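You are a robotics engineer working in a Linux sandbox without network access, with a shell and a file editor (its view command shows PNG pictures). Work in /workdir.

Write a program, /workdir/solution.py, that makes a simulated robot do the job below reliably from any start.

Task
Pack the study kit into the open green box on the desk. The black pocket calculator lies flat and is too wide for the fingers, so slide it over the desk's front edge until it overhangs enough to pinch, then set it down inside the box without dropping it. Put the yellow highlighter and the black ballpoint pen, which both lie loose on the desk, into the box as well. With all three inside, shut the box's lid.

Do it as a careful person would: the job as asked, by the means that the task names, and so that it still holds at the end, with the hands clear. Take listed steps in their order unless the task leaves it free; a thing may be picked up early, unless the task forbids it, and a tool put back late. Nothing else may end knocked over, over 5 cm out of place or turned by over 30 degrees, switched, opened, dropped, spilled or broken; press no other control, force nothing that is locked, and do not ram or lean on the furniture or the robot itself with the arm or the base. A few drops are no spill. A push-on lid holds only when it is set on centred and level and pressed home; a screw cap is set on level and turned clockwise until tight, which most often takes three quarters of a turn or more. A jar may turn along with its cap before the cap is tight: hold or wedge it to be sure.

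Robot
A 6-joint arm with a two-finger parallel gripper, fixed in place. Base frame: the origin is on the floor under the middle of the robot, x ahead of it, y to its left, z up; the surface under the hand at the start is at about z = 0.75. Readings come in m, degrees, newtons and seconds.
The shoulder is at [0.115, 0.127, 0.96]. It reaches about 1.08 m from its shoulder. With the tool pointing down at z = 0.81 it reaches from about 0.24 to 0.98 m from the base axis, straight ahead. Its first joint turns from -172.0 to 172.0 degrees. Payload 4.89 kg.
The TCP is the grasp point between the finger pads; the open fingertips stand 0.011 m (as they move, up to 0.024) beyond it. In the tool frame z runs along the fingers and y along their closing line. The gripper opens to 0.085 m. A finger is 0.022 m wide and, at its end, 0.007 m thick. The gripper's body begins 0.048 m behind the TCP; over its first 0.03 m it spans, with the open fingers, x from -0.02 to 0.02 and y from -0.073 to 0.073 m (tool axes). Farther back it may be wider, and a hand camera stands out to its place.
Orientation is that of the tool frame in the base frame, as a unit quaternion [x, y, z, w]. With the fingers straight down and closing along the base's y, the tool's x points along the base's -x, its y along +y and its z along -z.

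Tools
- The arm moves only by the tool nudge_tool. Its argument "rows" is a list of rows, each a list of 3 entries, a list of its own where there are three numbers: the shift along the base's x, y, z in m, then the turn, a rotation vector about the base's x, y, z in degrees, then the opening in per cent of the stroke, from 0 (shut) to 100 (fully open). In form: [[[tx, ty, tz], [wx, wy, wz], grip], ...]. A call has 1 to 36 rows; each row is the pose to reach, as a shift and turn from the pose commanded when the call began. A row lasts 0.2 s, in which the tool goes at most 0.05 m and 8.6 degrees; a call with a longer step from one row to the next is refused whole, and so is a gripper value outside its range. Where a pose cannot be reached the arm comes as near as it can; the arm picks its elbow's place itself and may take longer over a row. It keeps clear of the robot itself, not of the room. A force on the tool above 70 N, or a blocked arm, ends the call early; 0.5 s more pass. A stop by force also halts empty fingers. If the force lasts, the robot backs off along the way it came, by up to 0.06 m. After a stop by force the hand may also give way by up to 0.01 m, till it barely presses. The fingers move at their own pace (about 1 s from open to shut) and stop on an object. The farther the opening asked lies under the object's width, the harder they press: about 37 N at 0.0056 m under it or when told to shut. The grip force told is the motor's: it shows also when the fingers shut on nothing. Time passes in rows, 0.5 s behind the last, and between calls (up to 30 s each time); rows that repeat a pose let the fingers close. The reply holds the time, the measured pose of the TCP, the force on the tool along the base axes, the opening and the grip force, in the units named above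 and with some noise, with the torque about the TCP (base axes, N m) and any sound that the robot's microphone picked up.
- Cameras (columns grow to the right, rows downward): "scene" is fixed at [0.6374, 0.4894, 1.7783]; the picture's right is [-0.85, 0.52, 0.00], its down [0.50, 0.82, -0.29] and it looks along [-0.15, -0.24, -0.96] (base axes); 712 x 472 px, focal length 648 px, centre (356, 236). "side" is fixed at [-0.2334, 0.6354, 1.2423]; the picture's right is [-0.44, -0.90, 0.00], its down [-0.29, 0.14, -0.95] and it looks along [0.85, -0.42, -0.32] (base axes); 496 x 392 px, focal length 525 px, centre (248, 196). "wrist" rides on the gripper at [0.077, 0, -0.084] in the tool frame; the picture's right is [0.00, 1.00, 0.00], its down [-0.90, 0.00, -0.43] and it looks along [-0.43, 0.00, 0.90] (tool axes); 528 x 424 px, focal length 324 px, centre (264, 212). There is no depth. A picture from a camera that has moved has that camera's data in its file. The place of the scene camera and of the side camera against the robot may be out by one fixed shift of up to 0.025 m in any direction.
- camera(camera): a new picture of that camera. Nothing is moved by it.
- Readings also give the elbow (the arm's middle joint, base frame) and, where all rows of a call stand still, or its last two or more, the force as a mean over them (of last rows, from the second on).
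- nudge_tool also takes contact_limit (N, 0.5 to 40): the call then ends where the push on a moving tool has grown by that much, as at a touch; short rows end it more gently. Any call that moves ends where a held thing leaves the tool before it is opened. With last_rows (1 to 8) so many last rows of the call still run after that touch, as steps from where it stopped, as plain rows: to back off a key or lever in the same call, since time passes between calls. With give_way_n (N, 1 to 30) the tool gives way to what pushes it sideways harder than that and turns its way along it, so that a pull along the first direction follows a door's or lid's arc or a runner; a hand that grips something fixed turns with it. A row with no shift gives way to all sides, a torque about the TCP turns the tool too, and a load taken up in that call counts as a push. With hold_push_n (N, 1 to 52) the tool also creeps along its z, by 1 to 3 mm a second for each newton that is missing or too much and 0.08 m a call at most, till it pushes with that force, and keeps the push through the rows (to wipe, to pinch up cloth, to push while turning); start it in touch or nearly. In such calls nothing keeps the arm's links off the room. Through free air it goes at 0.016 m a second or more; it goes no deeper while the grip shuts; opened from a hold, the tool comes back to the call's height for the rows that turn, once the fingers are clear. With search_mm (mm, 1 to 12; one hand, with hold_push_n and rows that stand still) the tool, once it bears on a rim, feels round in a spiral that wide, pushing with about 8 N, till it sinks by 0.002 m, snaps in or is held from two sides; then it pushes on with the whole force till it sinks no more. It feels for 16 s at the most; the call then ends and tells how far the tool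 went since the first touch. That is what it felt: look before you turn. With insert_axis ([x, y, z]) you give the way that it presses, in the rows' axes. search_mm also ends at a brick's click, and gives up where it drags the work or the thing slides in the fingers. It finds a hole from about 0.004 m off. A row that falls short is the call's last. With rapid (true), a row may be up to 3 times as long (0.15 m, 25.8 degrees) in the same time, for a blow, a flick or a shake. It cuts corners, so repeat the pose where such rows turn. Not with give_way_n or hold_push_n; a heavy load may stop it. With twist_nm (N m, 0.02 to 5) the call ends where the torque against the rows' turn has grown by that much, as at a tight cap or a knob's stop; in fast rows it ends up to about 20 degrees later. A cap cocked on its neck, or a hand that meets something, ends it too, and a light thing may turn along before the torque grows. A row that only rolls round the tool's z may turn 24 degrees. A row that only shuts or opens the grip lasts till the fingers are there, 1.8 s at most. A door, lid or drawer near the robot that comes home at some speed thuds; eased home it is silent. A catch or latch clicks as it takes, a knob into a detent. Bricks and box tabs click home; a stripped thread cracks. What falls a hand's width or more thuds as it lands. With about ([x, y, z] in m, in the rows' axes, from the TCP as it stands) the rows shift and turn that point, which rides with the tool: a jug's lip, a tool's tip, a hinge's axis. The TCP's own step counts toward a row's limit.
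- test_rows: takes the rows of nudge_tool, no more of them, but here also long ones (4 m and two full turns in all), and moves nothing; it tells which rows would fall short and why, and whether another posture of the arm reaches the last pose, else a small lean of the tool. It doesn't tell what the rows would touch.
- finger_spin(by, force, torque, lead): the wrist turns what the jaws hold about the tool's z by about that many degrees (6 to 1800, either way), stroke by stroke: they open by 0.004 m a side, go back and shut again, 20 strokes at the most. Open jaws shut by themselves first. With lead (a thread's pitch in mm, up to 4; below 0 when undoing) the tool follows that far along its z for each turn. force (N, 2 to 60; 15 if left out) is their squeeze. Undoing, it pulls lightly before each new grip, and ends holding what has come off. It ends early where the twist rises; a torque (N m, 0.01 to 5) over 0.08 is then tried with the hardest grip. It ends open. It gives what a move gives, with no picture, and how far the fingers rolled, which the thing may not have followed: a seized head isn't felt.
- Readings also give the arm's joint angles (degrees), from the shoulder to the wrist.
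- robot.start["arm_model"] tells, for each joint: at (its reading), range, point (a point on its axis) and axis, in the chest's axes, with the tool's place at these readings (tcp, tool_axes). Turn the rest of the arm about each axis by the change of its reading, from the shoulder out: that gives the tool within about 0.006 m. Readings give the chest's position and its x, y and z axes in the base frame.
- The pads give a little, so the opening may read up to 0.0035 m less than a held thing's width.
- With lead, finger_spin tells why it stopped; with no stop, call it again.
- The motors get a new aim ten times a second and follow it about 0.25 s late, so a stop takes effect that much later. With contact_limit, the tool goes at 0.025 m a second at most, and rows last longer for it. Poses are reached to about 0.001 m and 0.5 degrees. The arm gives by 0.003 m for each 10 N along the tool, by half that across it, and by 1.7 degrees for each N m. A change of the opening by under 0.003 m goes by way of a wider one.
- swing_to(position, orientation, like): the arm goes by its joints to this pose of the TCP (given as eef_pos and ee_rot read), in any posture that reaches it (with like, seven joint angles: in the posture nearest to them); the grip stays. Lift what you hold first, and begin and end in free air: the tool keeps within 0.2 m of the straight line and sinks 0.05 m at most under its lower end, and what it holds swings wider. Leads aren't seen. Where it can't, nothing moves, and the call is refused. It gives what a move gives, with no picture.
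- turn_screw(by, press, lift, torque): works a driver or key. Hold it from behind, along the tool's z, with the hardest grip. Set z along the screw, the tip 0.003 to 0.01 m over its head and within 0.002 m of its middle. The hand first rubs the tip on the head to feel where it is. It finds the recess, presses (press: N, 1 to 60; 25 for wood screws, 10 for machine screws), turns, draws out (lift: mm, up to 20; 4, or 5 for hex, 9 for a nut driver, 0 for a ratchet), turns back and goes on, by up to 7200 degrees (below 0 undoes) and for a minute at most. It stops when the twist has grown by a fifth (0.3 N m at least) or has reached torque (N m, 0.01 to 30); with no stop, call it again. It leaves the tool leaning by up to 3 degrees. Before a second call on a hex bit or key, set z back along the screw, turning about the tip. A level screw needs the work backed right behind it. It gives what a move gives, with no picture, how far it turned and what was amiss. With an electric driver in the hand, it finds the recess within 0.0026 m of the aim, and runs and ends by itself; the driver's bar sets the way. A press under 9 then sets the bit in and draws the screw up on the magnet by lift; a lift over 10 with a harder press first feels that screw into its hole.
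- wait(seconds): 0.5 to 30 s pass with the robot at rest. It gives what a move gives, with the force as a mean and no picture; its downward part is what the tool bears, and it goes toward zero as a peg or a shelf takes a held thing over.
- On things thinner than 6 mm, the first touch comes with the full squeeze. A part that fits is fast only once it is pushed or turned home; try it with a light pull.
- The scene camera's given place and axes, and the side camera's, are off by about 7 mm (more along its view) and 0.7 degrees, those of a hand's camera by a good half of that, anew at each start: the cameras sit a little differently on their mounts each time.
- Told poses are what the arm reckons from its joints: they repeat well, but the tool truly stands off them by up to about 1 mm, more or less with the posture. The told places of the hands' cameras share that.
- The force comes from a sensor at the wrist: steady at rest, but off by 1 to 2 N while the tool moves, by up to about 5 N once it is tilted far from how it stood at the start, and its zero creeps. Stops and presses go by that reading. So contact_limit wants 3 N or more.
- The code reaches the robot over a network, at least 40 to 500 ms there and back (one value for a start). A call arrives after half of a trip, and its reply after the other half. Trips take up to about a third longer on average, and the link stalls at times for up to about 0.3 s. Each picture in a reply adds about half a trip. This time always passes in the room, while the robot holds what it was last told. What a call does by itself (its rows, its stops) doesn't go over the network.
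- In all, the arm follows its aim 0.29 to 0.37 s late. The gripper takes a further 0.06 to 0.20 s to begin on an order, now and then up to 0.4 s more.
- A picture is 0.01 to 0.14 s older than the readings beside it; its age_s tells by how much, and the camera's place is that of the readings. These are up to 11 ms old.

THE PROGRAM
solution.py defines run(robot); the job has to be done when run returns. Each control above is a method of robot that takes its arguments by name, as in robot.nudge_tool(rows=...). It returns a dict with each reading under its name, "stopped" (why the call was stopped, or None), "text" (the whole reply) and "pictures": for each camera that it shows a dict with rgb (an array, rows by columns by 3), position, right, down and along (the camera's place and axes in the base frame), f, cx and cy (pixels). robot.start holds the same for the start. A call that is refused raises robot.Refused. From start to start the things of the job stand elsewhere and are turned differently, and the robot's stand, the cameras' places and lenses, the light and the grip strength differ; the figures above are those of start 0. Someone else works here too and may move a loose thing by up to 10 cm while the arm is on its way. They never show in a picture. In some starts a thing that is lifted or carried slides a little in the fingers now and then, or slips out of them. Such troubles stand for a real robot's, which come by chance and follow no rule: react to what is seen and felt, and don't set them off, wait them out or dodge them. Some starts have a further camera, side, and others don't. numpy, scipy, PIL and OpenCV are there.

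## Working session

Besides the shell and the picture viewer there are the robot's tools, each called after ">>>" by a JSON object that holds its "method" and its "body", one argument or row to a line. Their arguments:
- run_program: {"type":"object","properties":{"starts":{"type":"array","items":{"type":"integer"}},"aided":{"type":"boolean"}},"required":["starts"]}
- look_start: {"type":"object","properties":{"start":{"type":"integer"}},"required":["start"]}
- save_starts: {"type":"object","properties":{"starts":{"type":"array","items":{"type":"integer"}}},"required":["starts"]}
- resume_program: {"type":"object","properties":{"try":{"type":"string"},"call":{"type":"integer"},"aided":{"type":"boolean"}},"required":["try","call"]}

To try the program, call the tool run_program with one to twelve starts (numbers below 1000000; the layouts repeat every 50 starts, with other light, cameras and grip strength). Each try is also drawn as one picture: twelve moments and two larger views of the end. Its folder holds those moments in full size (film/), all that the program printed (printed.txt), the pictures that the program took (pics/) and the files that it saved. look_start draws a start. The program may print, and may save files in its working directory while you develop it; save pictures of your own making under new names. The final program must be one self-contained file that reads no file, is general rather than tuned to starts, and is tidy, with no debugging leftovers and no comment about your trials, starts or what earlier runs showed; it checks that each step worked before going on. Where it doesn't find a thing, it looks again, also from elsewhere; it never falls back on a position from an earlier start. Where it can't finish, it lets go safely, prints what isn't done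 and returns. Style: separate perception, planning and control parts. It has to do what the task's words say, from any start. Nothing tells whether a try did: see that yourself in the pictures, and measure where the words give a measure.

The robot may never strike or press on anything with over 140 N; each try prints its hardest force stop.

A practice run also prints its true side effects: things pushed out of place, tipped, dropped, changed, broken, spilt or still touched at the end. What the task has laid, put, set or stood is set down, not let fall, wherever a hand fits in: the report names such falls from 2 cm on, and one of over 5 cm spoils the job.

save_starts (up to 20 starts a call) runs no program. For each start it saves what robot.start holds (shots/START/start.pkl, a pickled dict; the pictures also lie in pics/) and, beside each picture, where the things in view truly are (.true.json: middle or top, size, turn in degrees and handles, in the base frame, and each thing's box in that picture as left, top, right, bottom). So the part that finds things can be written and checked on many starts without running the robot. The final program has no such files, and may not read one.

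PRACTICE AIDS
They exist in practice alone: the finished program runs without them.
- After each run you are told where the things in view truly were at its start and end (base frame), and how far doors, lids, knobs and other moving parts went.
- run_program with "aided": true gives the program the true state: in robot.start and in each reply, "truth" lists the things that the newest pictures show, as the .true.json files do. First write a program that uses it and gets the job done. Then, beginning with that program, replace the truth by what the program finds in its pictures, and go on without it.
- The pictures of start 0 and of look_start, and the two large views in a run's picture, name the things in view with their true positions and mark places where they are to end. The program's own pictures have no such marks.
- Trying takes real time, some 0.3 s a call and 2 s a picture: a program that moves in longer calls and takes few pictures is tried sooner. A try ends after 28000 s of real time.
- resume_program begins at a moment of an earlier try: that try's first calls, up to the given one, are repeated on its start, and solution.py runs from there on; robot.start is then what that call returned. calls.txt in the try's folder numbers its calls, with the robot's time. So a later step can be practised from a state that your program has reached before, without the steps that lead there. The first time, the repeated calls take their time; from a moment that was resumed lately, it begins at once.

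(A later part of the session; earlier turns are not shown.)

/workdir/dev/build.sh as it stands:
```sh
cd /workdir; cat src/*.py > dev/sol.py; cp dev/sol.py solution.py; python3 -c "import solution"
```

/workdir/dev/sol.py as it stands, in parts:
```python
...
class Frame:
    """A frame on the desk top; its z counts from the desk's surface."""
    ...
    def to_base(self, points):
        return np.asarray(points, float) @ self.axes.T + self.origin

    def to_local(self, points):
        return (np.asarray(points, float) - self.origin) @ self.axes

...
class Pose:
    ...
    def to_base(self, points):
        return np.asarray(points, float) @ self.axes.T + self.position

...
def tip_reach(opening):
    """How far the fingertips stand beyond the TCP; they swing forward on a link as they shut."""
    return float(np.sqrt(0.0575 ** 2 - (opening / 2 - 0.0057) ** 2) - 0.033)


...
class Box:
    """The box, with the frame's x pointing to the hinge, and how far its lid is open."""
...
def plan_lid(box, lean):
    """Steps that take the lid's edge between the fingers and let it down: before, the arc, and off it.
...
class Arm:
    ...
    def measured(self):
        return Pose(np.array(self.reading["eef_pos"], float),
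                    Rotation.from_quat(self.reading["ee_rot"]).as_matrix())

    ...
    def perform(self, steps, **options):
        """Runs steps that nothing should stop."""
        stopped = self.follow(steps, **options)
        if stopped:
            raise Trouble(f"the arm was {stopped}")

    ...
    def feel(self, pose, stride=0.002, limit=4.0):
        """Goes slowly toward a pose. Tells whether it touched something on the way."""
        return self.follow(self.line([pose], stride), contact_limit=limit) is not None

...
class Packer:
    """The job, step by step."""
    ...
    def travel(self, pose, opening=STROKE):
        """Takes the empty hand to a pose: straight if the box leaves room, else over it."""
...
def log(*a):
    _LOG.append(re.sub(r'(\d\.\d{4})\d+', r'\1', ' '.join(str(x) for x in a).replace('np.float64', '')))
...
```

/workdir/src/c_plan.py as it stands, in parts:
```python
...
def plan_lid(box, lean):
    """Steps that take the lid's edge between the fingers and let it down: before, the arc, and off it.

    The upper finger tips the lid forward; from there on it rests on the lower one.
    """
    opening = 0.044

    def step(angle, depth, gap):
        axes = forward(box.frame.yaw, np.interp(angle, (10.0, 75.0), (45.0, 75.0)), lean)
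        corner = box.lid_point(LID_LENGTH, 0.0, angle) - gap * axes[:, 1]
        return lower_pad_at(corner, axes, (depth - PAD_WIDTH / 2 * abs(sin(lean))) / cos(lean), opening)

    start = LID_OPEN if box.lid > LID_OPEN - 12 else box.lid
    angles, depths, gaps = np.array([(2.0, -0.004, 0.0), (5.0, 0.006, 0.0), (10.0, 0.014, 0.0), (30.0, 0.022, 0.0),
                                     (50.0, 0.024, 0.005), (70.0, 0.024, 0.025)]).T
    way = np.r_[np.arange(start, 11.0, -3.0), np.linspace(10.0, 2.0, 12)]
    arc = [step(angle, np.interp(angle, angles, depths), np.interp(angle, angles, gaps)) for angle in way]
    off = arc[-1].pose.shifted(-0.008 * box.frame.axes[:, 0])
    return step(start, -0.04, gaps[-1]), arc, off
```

>>> {"method": "run_program", "body": {
  "starts": [1,2,3,4,5,6],
  "aided": true
}}

```text
start 1: the program ran to its end; ended at 258 s after 114 calls; force stops 0; side effects: none; picture: runs/007_start1/film.png
truly, at the start (base frame, m): calculator middle [0.585, 0.187, 0.756], turned -76.0 degrees; keepsake box top [0.605, 0.453, 0.753], turned 180.0 degrees; highlighter middle [0.645, 0.053, 0.757], turned -90.0 degrees; keepsake box middle [0.605, 0.453, 0.788], turned -90.0 degrees; ballpoint pen middle [0.653, -0.097, 0.754], turned -90.0 degrees; keepsake box lid middle [0.706, 0.453, 0.896], turned to 105.0 degrees (shut 0.0, open 105.0)
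truly, at the end (base frame, m): calculator middle [0.633, 0.452, 0.76], turned 0.0 degrees; highlighter middle [0.638, 0.449, 0.773], turned -1.0 degrees; keepsake box middle [0.607, 0.453, 0.788], turned -90.0 degrees; ballpoint pen middle [0.611, 0.451, 0.77], turned -1.0 degrees; keepsake box lid middle [0.607, 0.453, 0.833], turned to -0.0 degrees (shut 0.0, open 105.0); lid middle [0.766, 0.655, 0.923], turned -90.0 degrees; lamp head middle [0.86, 0.596, 1.206], turned to 0.0 degrees (shut 0.0, open 60.0); water bottle middle [0.766, 0.655, 0.839], turned -90.0 degrees; lid middle [0.768, 0.745, 0.92], turned -90.0 degrees; enter key middle [0.842, 0.532, 0.774], slid to -0.0 (shut 0.0, open 0.003); laptop middle [0.86, 0.258, 0.821], turned -90.0 degrees; flask middle [0.768, 0.745, 0.841], turned -90.0 degrees; laptop stand middle [0.855, 0.258, 0.797], turned -90.0 degrees; laptop lid middle [0.982, 0.258, 0.991], turned to 114.0 degrees (shut 0.0, open 114.0)
truly, parts that move: keepsake box lid turns from 0 (shut) to 105 (open) degrees: 105 at the start, -0 to 105 on the way, -0 at the end; lamp head turns from 0 (shut) to 60 (open) degrees: 0 at the start, 0 to 0 on the way, 0 at the end; laptop lid turns from 0 (shut) to 114 (open) degrees: 114 at the start, 114 to 114 on the way, 114 at the end; laptop power button slides from 0 (shut) to 2 (open) mm: -0 at the start, -0 to -0 on the way, -0 at the end; left mouse button slides from 0 (shut) to 1 (open) mm: -0 at the start, -0 to -0 on the way, -0 at the end; enter key slides from 0 (shut) to 3 (open) mm: -0 at the start, -0 to -0 on the way, -0 at the end; lamp button slides from 0 (shut) to 2 (open) mm: -0 at the start, -0 to -0 on the way, -0 at the end; desk drawer slides from 0 (shut) to 320 (open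) mm: 0 at the start, 0 to 0 on the way, 0 at the end
The calculator, the highlighter and the pen are in the box, and its lid is shut.

start 2: the program ran to its end; ended at 265 s after 107 calls; force stops 0; side effects: none; picture: runs/007_start2/film.png
truly, at the start (base frame, m): calculator middle [0.538, 0.212, 0.756], turned -2.0 degrees; keepsake box top [0.555, 0.453, 0.753], turned 180.0 degrees; highlighter middle [0.595, 0.053, 0.757], turned -90.0 degrees; keepsake box middle [0.555, 0.453, 0.788], turned -90.0 degrees; ballpoint pen middle [0.602, -0.097, 0.754], turned -90.0 degrees; keepsake box lid middle [0.656, 0.453, 0.896], turned to 105.0 degrees (shut 0.0, open 105.0)
truly, at the end (base frame, m): keepsake box middle [0.558, 0.453, 0.788], turned -90.0 degrees; ballpoint pen middle [0.562, 0.45, 0.77], turned 0.0 degrees; keepsake box lid middle [0.558, 0.453, 0.833], turned to -0.0 degrees (shut 0.0, open 105.0); lid middle [0.716, 0.655, 0.923], turned -90.0 degrees; lamp head middle [0.81, 0.596, 1.206], turned to 0.0 degrees (shut 0.0, open 60.0); water bottle middle [0.716, 0.655, 0.839], turned -90.0 degrees; lid middle [0.718, 0.745, 0.92], turned -90.0 degrees; enter key middle [0.792, 0.532, 0.774], slid to -0.0 (shut 0.0, open 0.003); snack pouch middle [0.558, 0.837, 1.128], turned 0.0 degrees; glue bottle middle [0.47, 0.835, 1.108], turned 0.0 degrees; laptop middle [0.81, 0.258, 0.821], turned -90.0 degrees; flask middle [0.718, 0.745, 0.841], turned -90.0 degrees; laptop stand middle [0.805, 0.258, 0.797], turned -90.0 degrees; laptop lid middle [0.932, 0.258, 0.991], turned to 114.0 degrees (shut 0.0, open 114.0)
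truly, parts that move: keepsake box lid turns from 0 (shut) to 105 (open) degrees: 105 at the start, -0 to 105 on the way, -0 at the end; lamp head turns from 0 (shut) to 60 (open) degrees: 0 at the start, 0 to 0 on the way, 0 at the end; laptop lid turns from 0 (shut) to 114 (open) degrees: 114 at the start, 114 to 114 on the way, 114 at the end; laptop power button slides from 0 (shut) to 2 (open) mm: -0 at the start, -0 to -0 on the way, -0 at the end; enter key slides from 0 (shut) to 3 (open) mm: -0 at the start, -0 to -0 on the way, -0 at the end; left mouse button slides from 0 (shut) to 1 (open) mm: -0 at the start, -0 to -0 on the way, -0 at the end; lamp button slides from 0 (shut) to 2 (open) mm: -0 at the start, -0 to -0 on the way, -0 at the end; desk drawer slides from 0 (shut) to 320 (open) mm: 0 at the start, 0 to 0 on the way, 0 at the end
The calculator, the highlighter and the pen are in the box, and its lid is shut.

start 3: the program ran to its end; ended at 230 s after 102 calls; force stops 0; side effects: none; picture: runs/007_start3/film.png
truly, at the start (base frame, m): calculator middle [0.615, 0.223, 0.756], turned 4.0 degrees; keepsake box top [0.655, 0.453, 0.753], turned 180.0 degrees; highlighter middle [0.695, 0.053, 0.757], turned -90.0 degrees; keepsake box middle [0.655, 0.453, 0.788], turned -90.0 degrees; ballpoint pen middle [0.703, -0.097, 0.754], turned -90.0 degrees; keepsake box lid middle [0.756, 0.453, 0.896], turned to 105.0 degrees (shut 0.0, open 105.0)
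truly, at the end (base frame, m): calculator middle [0.683, 0.452, 0.76], turned -1.0 degrees; highlighter middle [0.69, 0.451, 0.773], turned 1.0 degrees; keepsake box middle [0.658, 0.453, 0.788], turned -90.0 degrees; ballpoint pen middle [0.663, 0.451, 0.77], turned 1.0 degrees; keepsake box lid middle [0.658, 0.453, 0.833], turned to -0.0 degrees (shut 0.0, open 105.0); lid middle [0.816, 0.655, 0.923], turned -90.0 degrees; lamp head middle [0.91, 0.596, 1.206], turned to 0.0 degrees (shut 0.0, open 60.0); water bottle middle [0.816, 0.655, 0.839], turned -90.0 degrees; lid middle [0.818, 0.745, 0.92], turned -90.0 degrees; enter key middle [0.892, 0.532, 0.774], slid to -0.0 (shut 0.0, open 0.003); laptop middle [0.91, 0.258, 0.821], turned -90.0 degrees; flask middle [0.818, 0.745, 0.841], turned -90.0 degrees; laptop stand middle [0.905, 0.258, 0.797], turned -90.0 degrees; laptop lid middle [1.032, 0.258, 0.991], turned to 114.0 degrees (shut 0.0, open 114.0)
truly, parts that move: keepsake box lid turns from 0 (shut) to 105 (open) degrees: 105 at the start, -0 to 105 on the way, -0 at the end; lamp head turns from 0 (shut) to 60 (open) degrees: 0 at the start, 0 to 0 on the way, 0 at the end; laptop lid turns from 0 (shut) to 114 (open) degrees: 114 at the start, 114 to 114 on the way, 114 at the end; laptop power button slides from 0 (shut) to 2 (open) mm: -0 at the start, -0 to -0 on the way, -0 at the end; left mouse button slides from 0 (shut) to 1 (open) mm: -0 at the start, -0 to -0 on the way, -0 at the end; space key slides from 0 (shut) to 3 (open) mm: -0 at the start, -0 to -0 on the way, -0 at the end; desk drawer slides from 0 (shut) to 320 (open) mm: 0 at the start, 0 to 0 on the way, 0 at the end; fan rotor turns from 0 (shut) to 360 (open) degrees: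 -0 at the start, -0 to -0 on the way, -0 at the end
The calculator, the highlighter and the pen are in the box, and its lid is shut.

start 4: the program ran to its end; ended at 266 s after 102 calls; force stops 0; side effects: none; picture: runs/007_start4/film.png
truly, at the start (base frame, m): calculator middle [0.592, 0.255, 0.756], turned 174.0 degrees; keepsake box top [0.605, 0.503, 0.753], turned 180.0 degrees; highlighter middle [0.645, 0.103, 0.757], turned -90.0 degrees; keepsake box middle [0.605, 0.503, 0.788], turned -90.0 degrees; ballpoint pen middle [0.653, -0.047, 0.754], turned -90.0 degrees; keepsake box lid middle [0.706, 0.503, 0.896], turned to 105.0 degrees (shut 0.0, open 105.0); fan rotor middle [0.524, -0.322, 0.838], turned to -0.0 degrees (shut 0.0, open 360.0); desk fan middle [0.527, -0.322, 0.809], turned -90.0 degrees
truly, at the end (base frame, m): calculator middle [0.631, 0.505, 0.76], turned 179.0 degrees; highlighter middle [0.639, 0.499, 0.773], turned 0.0 degrees; keepsake box middle [0.606, 0.503, 0.788], turned -90.0 degrees; ballpoint pen middle [0.61, 0.502, 0.77], turned 1.0 degrees; keepsake box lid middle [0.606, 0.503, 0.833], turned to -0.0 degrees (shut 0.0, open 105.0); lamp head middle [0.86, 0.646, 1.206], turned to 0.0 degrees (shut 0.0, open 60.0); water bottle middle [0.766, 0.705, 0.839], turned -90.0 degrees; lid middle [0.768, 0.795, 0.92], turned -90.0 degrees; enter key middle [0.842, 0.582, 0.774], slid to -0.0 (shut 0.0, open 0.003); laptop middle [0.86, 0.308, 0.821], turned -90.0 degrees; flask middle [0.768, 0.795, 0.841], turned -90.0 degrees; laptop stand middle [0.855, 0.308, 0.797], turned -90.0 degrees; laptop lid middle [0.982, 0.308, 0.991], turned to 114.0 degrees (shut 0.0, open 114.0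)
truly, parts that move: keepsake box lid turns from 0 (shut) to 105 (open) degrees: 105 at the start, -0 to 105 on the way, -0 at the end; fan rotor turns from 0 (shut) to 360 (open) degrees: -0 at the start, -0 to -0 on the way, -0 at the end; lamp head turns from 0 (shut) to 60 (open) degrees: 0 at the start, 0 to 0 on the way, 0 at the end; laptop lid turns from 0 (shut) to 114 (open) degrees: 114 at the start, 114 to 114 on the way, 114 at the end; laptop power button slides from 0 (shut) to 2 (open) mm: -0 at the start, -0 to -0 on the way, -0 at the end; enter key slides from 0 (shut) to 3 (open) mm: -0 at the start, -0 to -0 on the way, -0 at the end; left mouse button slides from 0 (shut) to 1 (open) mm: -0 at the start, -0 to -0 on the way, -0 at the end; lamp button slides from 0 (shut) to 2 (open) mm: -0 at the start, -0 to -0 on the way, -0 at the end
The calculator, the highlighter and the pen are in the box, and its lid is shut.

start 5: the program ran to its end; ended at 293 s after 114 calls; force stops 0; side effects: none; picture: runs/007_start5/film.png
truly, at the start (base frame, m): calculator middle [0.589, 0.199, 0.756], turned 85.0 degrees; keepsake box top [0.605, 0.453, 0.753], turned 180.0 degrees; highlighter middle [0.645, 0.053, 0.757], turned -90.0 degrees; keepsake box middle [0.605, 0.453, 0.788], turned -90.0 degrees; ballpoint pen middle [0.653, -0.097, 0.754], turned -90.0 degrees; keepsake box lid middle [0.706, 0.453, 0.896], turned to 105.0 degrees (shut 0.0, open 105.0)
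truly, at the end (base frame, m): keepsake box middle [0.606, 0.453, 0.788], turned -90.0 degrees; ballpoint pen middle [0.611, 0.451, 0.77], turned 1.0 degrees; keepsake box lid middle [0.606, 0.453, 0.833], turned to -0.0 degrees (shut 0.0, open 105.0); lid middle [0.766, 0.655, 0.923], turned -90.0 degrees; lamp head middle [0.86, 0.596, 1.206], turned to 0.0 degrees (shut 0.0, open 60.0); water bottle middle [0.766, 0.655, 0.839], turned -90.0 degrees; lid middle [0.768, 0.745, 0.92], turned -90.0 degrees; enter key middle [0.842, 0.532, 0.774], slid to -0.0 (shut 0.0, open 0.003); laptop middle [0.86, 0.258, 0.821], turned -90.0 degrees; flask middle [0.768, 0.745, 0.841], turned -90.0 degrees; laptop stand middle [0.855, 0.258, 0.797], turned -90.0 degrees; laptop lid middle [0.982, 0.258, 0.991], turned to 114.0 degrees (shut 0.0, open 114.0)
truly, parts that move: keepsake box lid turns from 0 (shut) to 105 (open) degrees: 105 at the start, -0 to 105 on the way, -0 at the end; lamp head turns from 0 (shut) to 60 (open) degrees: 0 at the start, 0 to 0 on the way, 0 at the end; laptop lid turns from 0 (shut) to 114 (open) degrees: 114 at the start, 114 to 114 on the way, 114 at the end; laptop power button slides from 0 (shut) to 2 (open) mm: -0 at the start, -0 to -0 on the way, -0 at the end; enter key slides from 0 (shut) to 3 (open) mm: -0 at the start, -0 to -0 on the way, -0 at the end; left mouse button slides from 0 (shut) to 1 (open) mm: -0 at the start, -0 to -0 on the way, -0 at the end; lamp button slides from 0 (shut) to 2 (open) mm: -0 at the start, -0 to -0 on the way, -0 at the end; desk drawer slides from 0 (shut) to 320 (open) mm: 0 at the start, 0 to 0 on the way, 0 at the end
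The calculator, the highlighter and the pen are in the box, and its lid is shut.

start 6: the program ran to its end; ended at 255 s after 113 calls; force stops 0; side effects: none; picture: runs/007_start6/film.png
truly, at the start (base frame, m): calculator middle [0.544, 0.217, 0.756], turned -140.0 degrees; keepsake box top [0.555, 0.453, 0.753], turned 180.0 degrees; highlighter middle [0.595, 0.053, 0.757], turned -90.0 degrees; keepsake box middle [0.555, 0.453, 0.788], turned -90.0 degrees; ballpoint pen middle [0.603, -0.097, 0.754], turned -90.0 degrees; keepsake box lid middle [0.656, 0.453, 0.896], turned to 105.0 degrees (shut 0.0, open 105.0); laptop power button middle [0.899, 0.108, 0.861], slid to -0.0 (shut 0.0, open 0.002); laptop lid middle [0.932, 0.258, 0.991], turned to 114.0 degrees (shut 0.0, open 114.0); left mouse button middle [0.786, -0.132, 0.783], slid to -0.0 (shut 0.0, open 0.001)
truly, at the end (base frame, m): calculator middle [0.583, 0.454, 0.76], turned -180.0 degrees; highlighter middle [0.591, 0.449, 0.773], turned 1.0 degrees; keepsake box middle [0.559, 0.453, 0.788], turned -90.0 degrees; ballpoint pen middle [0.563, 0.451, 0.77], turned 0.0 degrees; keepsake box lid middle [0.559, 0.453, 0.833], turned to -0.0 degrees (shut 0.0, open 105.0); lid middle [0.716, 0.655, 0.923], turned -90.0 degrees; lamp head middle [0.81, 0.596, 1.206], turned to 0.0 degrees (shut 0.0, open 60.0); water bottle middle [0.716, 0.655, 0.839], turned -90.0 degrees; lid middle [0.718, 0.745, 0.92], turned -90.0 degrees; enter key middle [0.792, 0.532, 0.774], slid to -0.0 (shut 0.0, open 0.003); laptop middle [0.81, 0.258, 0.821], turned -90.0 degrees; flask middle [0.718, 0.745, 0.841], turned -90.0 degrees; laptop stand middle [0.805, 0.258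, 0.797], turned -90.0 degrees; laptop lid middle [0.932, 0.258, 0.991], turned to 114.0 degrees (shut 0.0, open 114.0)
truly, parts that move: keepsake box lid turns from 0 (shut) to 105 (open) degrees: 105 at the start, -0 to 105 on the way, -0 at the end; laptop power button slides from 0 (shut) to 2 (open) mm: -0 at the start, -0 to -0 on the way, -0 at the end; laptop lid turns from 0 (shut) to 114 (open) degrees: 114 at the start, 114 to 114 on the way, 114 at the end; left mouse button slides from 0 (shut) to 1 (open) mm: -0 at the start, -0 to -0 on the way, -0 at the end; lamp head turns from 0 (shut) to 60 (open) degrees: 0 at the start, 0 to 0 on the way, 0 at the end; enter key slides from 0 (shut) to 3 (open) mm: -0 at the start, -0 to -0 on the way, -0 at the end; space key slides from 0 (shut) to 3 (open) mm: -0 at the start, -0 to -0 on the way, -0 at the end; desk drawer slides from 0 (shut) to 320 (open) mm: 0 at the start, 0 to 0 on the way, 0 at the end
The calculator, the highlighter and the pen are in the box, and its lid is shut.
```

```bash
cd /workdir && cat > dev/rep.py <<'E'
import sys,re,glob,os
import numpy as np
for d in sorted(sum([glob.glob('/workdir/runs/'+a+'*') for a in sys.argv[1:]],[]),key=lambda s:(s.split('_start')[0],int(s.split('_start')[1]))):
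    if not os.path.exists(d+'/log.txt'): print(d,'no log'); continue
    L=open(d+'/log.txt').read().split('\n'); out=[]; t=0; fmax=0
    for l in L:
        m=re.match(r'\s+t ([\d.]+) .* F \[(.*?)\]',l)
        if m:
            t=float(m[1])
            if 'heard' in l: out.append('%s@%d'%(l.split('heard:')[1].strip(),t))
            if 'stopped' in l and 'TOUCH' not in l: out.append('STOP@%d(%s)'%(t,l.split('stopped')[1][:70]))
        if l.startswith('TROUBLE'): out.append('%s@%d'%(l[:90],t))
        if l.startswith('mounting'): out.append('mis '+l.split()[-1][:4])
        if l.startswith('leans'): out.append('lean '+'/'.join(l.split()[1:3]))
        if l.startswith('early'): out.append(l)
        if l.startswith('rod down'): out.append('rod '+' '.join(l.split()[2:]))
        if 'in-box share' in l: out.append('sh '+l.split()[-1][:4])
        if l.startswith('NOTE'): out.append(l[5:])
    n=sum(l.startswith('calc F') for l in L)
    print(os.path.basename(d),'t=%d'%t,'locs',n,'; '.join(out))
E
python3 dev/rep.py 007
```

```text
007_start1 t=257 locs 3 mis 0.16; lean 0.0/12.0; early 0.0028; rod 0.0202 -16.0; sh 1.08; rod 0.0172 0.0; sh 0.42; thud@244
007_start2 t=264 locs 3 mis 0.17; lean 0.0/0.0; early 0.0006; rod 0.0190 -16.0; sh 0.99; rod 0.0167 0.0; sh 0.62; thud@250
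007_start3 t=230 locs 2 mis 0.23; lean 0.0/12.0; early 0.0023; rod 0.0193 -16.0; sh 0.99; rod 0.0170 0.0; sh 0.70; thud@216
007_start4 t=265 locs 2 mis 0.16; lean 0.0/12.0; early 0.0001; rod 0.0177 -16.0; sh 1.14; rod 0.0177 0.0; sh 0.65; thud@250
007_start5 t=292 locs 3 mis 0.14; lean 0.0/12.0; early 0.0016; rod 0.0191 -16.0; sh 1.00; rod 0.0160 0.0; sh 0.97; thud@277
007_start6 t=254 locs 3 mis 0.20; lean 0.0/0.0; early 0.0011; rod 0.0188 -16.0; sh 1.04; rod 0.0171 0.0; sh 0.81; thud@241
```

```bash
cd /workdir && tail -22 runs/007_start2/log.txt | cut -c1-220; tail -14 runs/007_start2/calls.txt | cut -c1-150; grep mounting runs/007_start2/log.txt
```

```text
      truth ulator [0.583, 0.453, 0.76] 0.0 0| ighter [0.59, 0.448, 0.773] 0.0 90| ke box [0.558, 0.453, 0.788] -90.0 0| nt pen [0.562, 0.45, 0.77] 0.0 90| ox lid [0.659, 0.452, 0.896] 105.0 |
  pic 25
box Box(frame=Frame(x=(0.5587), y=(0.4527), yaw=(0.0075)), lid=(105.2623))
   in-box share 0.6203
    t 231.6 2 [0.5537, 0.4524, 1.0636] F [-0.4, -0.1, -0.3] w 0.0852 0.1 q [30, 27, 0, 67, 87, 86, 29] 
      truth ulator [0.583, 0.453, 0.76] 0.0 0| ighter [0.59, 0.448, 0.773] 0.0 90| ke box [0.558, 0.453, 0.788] -90.0 0| nt pen [0.562, 0.45, 0.77] 0.0 90| ox lid [0.659, 0.452, 0.896] 105.0 |
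  pic 26
box Box(frame=Frame(x=(0.5584), y=(0.4526), yaw=(0.0318)), lid=(105.2968))
  test every row is in reach
    t 236.2 15 [0.6535, 0.453, 1.0316] F [-1.0, 0.4, 1.0] w 0.044 0.0 q [29, 29, 0, 74, 116, 97, 119] 
    t 239.6 13 [0.6702, 0.4522, 0.9705] F [-1.0, 0.5, 1.1] w 0.044 0.1 q [29, 33, 0, 77, 123, 97, 118] 
    t 247.7 36 [0.4906, 0.4522, 0.8703] F [-1.0, -0.2, 1.4] w 0.044 0.2 q [45, 32, 0, 118, 184, 120, 126] 
    t 250.1 8 [0.4792, 0.4522, 0.8659] F [-0.7, 0.0, 1.6] w 0.044 0.0 q [46, 32, 0, 119, 185, 121, 126]  heard: thud
      truth ulator [0.583, 0.453, 0.76] 0.0 0| ighter [0.59, 0.448, 0.773] 0.0 90| ke box [0.558, 0.453, 0.788] -90.0 0| nt pen [0.562, 0.45, 0.77] 0.0 90| ox lid [0.558, 0.453, 0.833] -0.0 |
  pic 27
    t 252.5 6 [0.471, 0.4525, 0.8656] F [-0.9, -0.1, 1.6] w 0.044 0.0 q [47, 31, 0, 120, 185, 121, 127] 
    t 256.5 18 [0.4708, 0.4525, 0.839] F [-1.2, -0.6, 2.5] w 0.044 0.4 q [47, 35, 0, 120, 189, 121, 127] stopped in row 16: TOUCH
    t 259.6 11 [0.4353, 0.4531, 0.8788] F [-0.7, -0.1, 1.7] w 0.044 0.0 q [50, 28, 0, 122, 183, 123, 130] 
    t 264.5 20 [0.552, 0.4518, 1.0631] F [-0.3, 0.3, -0.3] w 0.0852 0.1 q [30, 26, 0, 67, 87, 86, 29] 
      truth ulator [0.583, 0.453, 0.76] 0.0 0| ighter [0.59, 0.448, 0.773] 0.0 90| ke box [0.558, 0.453, 0.788] -90.0 0| nt pen [0.562, 0.45, 0.77] 0.0 90| ox lid [0.558, 0.453, 0.833] -0.0 |
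  pic 28
box Box(frame=Frame(x=(0.5599), y=(0.4526), yaw=(-0.0369)), lid=(1.4752))
94 230.2 s camera
95 231.6 s nudge_tool
96 231.9 s camera
97 232.3 s test_rows
98 236.2 s nudge_tool
99 239.6 s nudge_tool
100 247.7 s nudge_tool
101 250.1 s nudge_tool
102 250.4 s camera
103 252.5 s nudge_tool
104 256.5 s nudge_tool
105 259.6 s nudge_tool
106 264.5 s nudge_tool
107 264.7 s camera
mounting [ 2.1  0.7  1.6 -3.2  5.2 -1.3] 0.1726
```

```bash
cd /workdir && cat dev/sol.py > solution.py && cat >> solution.py <<'E'
def run(robot):
    p=Packer(robot); arm=p.arm
    p.mounting=np.array([2.1,0.7,1.6,-3.2,5.2,-1.3])/1000
    p.box=Box(Frame(0.5584,0.4526,0.03),105.3)
    before, arc, off = plan_lid(p.box, 0.0)
    p.travel(before.pose, before.opening)
    arm.feel(arc[0].pose, stride=0.005, limit=3.0)
    arm.perform(arc[:30])
    for s in arc[30:]:
        arm.perform([s])
        tip=p.box.frame.to_local(arm.measured.to_base([0,-0.022,tip_reach(0.044)]))-[-0.075,0,0.076]
        print((tip*1000).round(1),[t['now'] for t in arm.reading.get('truth',[]) if t['name']=='keepsake box lid'],'thud' in arm.reading['text'])
E
```

```text
(no output)
```

>>> {"method": "resume_program", "body": {
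  "try": "007_start2",
  "call": 95,
  "aided": true
}}

```text
start 2: the program ran to its end; ended at 261 s after 17 calls; force stops 0; side effects: none; picture: runs/008_start2/film.png
truly, at the start (base frame, m): calculator middle [0.538, 0.212, 0.756], turned -2.0 degrees; keepsake box top [0.555, 0.453, 0.753], turned 180.0 degrees; highlighter middle [0.595, 0.053, 0.757], turned -90.0 degrees; keepsake box middle [0.555, 0.453, 0.788], turned -90.0 degrees; ballpoint pen middle [0.602, -0.097, 0.754], turned -90.0 degrees; keepsake box lid middle [0.656, 0.453, 0.896], turned to 105.0 degrees (shut 0.0, open 105.0)
truly, at the end (base frame, m): calculator middle [0.583, 0.453, 0.76], turned 0.0 degrees; highlighter middle [0.59, 0.448, 0.773], turned 0.0 degrees; keepsake box middle [0.558, 0.453, 0.788], turned -90.0 degrees; ballpoint pen middle [0.562, 0.45, 0.77], turned 0.0 degrees; keepsake box lid middle [0.558, 0.453, 0.833], turned to -0.0 degrees (shut 0.0, open 105.0); water bottle middle [0.716, 0.655, 0.839], turned -90.0 degrees; lid middle [0.716, 0.655, 0.923], turned -90.0 degrees; enter key middle [0.792, 0.532, 0.774], slid to -0.0 (shut 0.0, open 0.003); flask middle [0.718, 0.745, 0.841], turned -90.0 degrees; lid middle [0.718, 0.745, 0.92], turned -90.0 degrees; laptop middle [0.81, 0.258, 0.821], turned -90.0 degrees; laptop stand middle [0.805, 0.258, 0.797], turned -90.0 degrees; desk drawer middle [0.61, 0.76, 0.621], slid to 0.0 (shut 0.0, open 0.32); lamp button middle [0.818, 0.715, 0.771], slid to -0.0 (shut 0.0, open 0.002); glue bottle middle [0.47, 0.835, 1.108], turned 0.0 degrees
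truly, parts that move: keepsake box lid turns from 0 (shut) to 105 (open) degrees: 105 at the start, -0 to 105 on the way, -0 at the end; lamp head turns from 0 (shut) to 60 (open) degrees: 0 at the start, 0 to 0 on the way, 0 at the end; laptop lid turns from 0 (shut) to 114 (open) degrees: 114 at the start, 114 to 114 on the way, 114 at the end; laptop power button slides from 0 (shut) to 2 (open) mm: -0 at the start, -0 to -0 on the way, -0 at the end; enter key slides from 0 (shut) to 3 (open) mm: -0 at the start, -0 to -0 on the way, -0 at the end; left mouse button slides from 0 (shut) to 1 (open) mm: -0 at the start, -0 to -0 on the way, -0 at the end; lamp button slides from 0 (shut) to 2 (open) mm: -0 at the start, -0 to -0 on the way, -0 at the end; desk drawer slides from 0 (shut) to 320 (open) mm: 0 at the start, 0 to 0 on the way, 0 at the end
[14.1 -0.3 27.6] [14.6] False
[12.1 -0.5 21.1] [11.7] False
[10.6 -0.1 16. ] [9.5] False
[ 9.8 -0.5 14.8] [8.8] False
[ 8.3 -0.1 13.8] [8.0] False
[ 7.4 -0.7 12.9] [7.3] False
[ 6.  -0.1 11.8] [6.5] False
[ 5.1 -0.7 10.6] [5.8] False
[ 3.4 -0.4  9.7] [4.9] False
[ 3.7 -0.3  8.5] [4.5] False
[ 1.3 -0.2  8.6] [3.7] False
[-0.2  0.   8.4] [-0.0] True
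[-2.6 -0.3  8.2] [-0.0] False
[-4.   0.2  7.3] [-0.0] False
```

```bash
cd /workdir && python3 - <<'E'
p='src/c_plan.py'; s=open(p).read()
s=s.replace("[(2.0, -0.004, 0.0), (5.0, 0.006, 0.0), (10.0, 0.014, 0.0), (30.0, 0.022, 0.0),","[(0.0, 0.0, 0.0), (6.0, 0.011, 0.0), (10.0, 0.015, 0.0), (30.0, 0.022, 0.0),")
s=s.replace("np.linspace(10.0, 2.0, 12)","np.linspace(10.0, 0.0, 16)")
open(p,'w').write(s)
E
sh dev/build.sh
```

```text
(no output)
```

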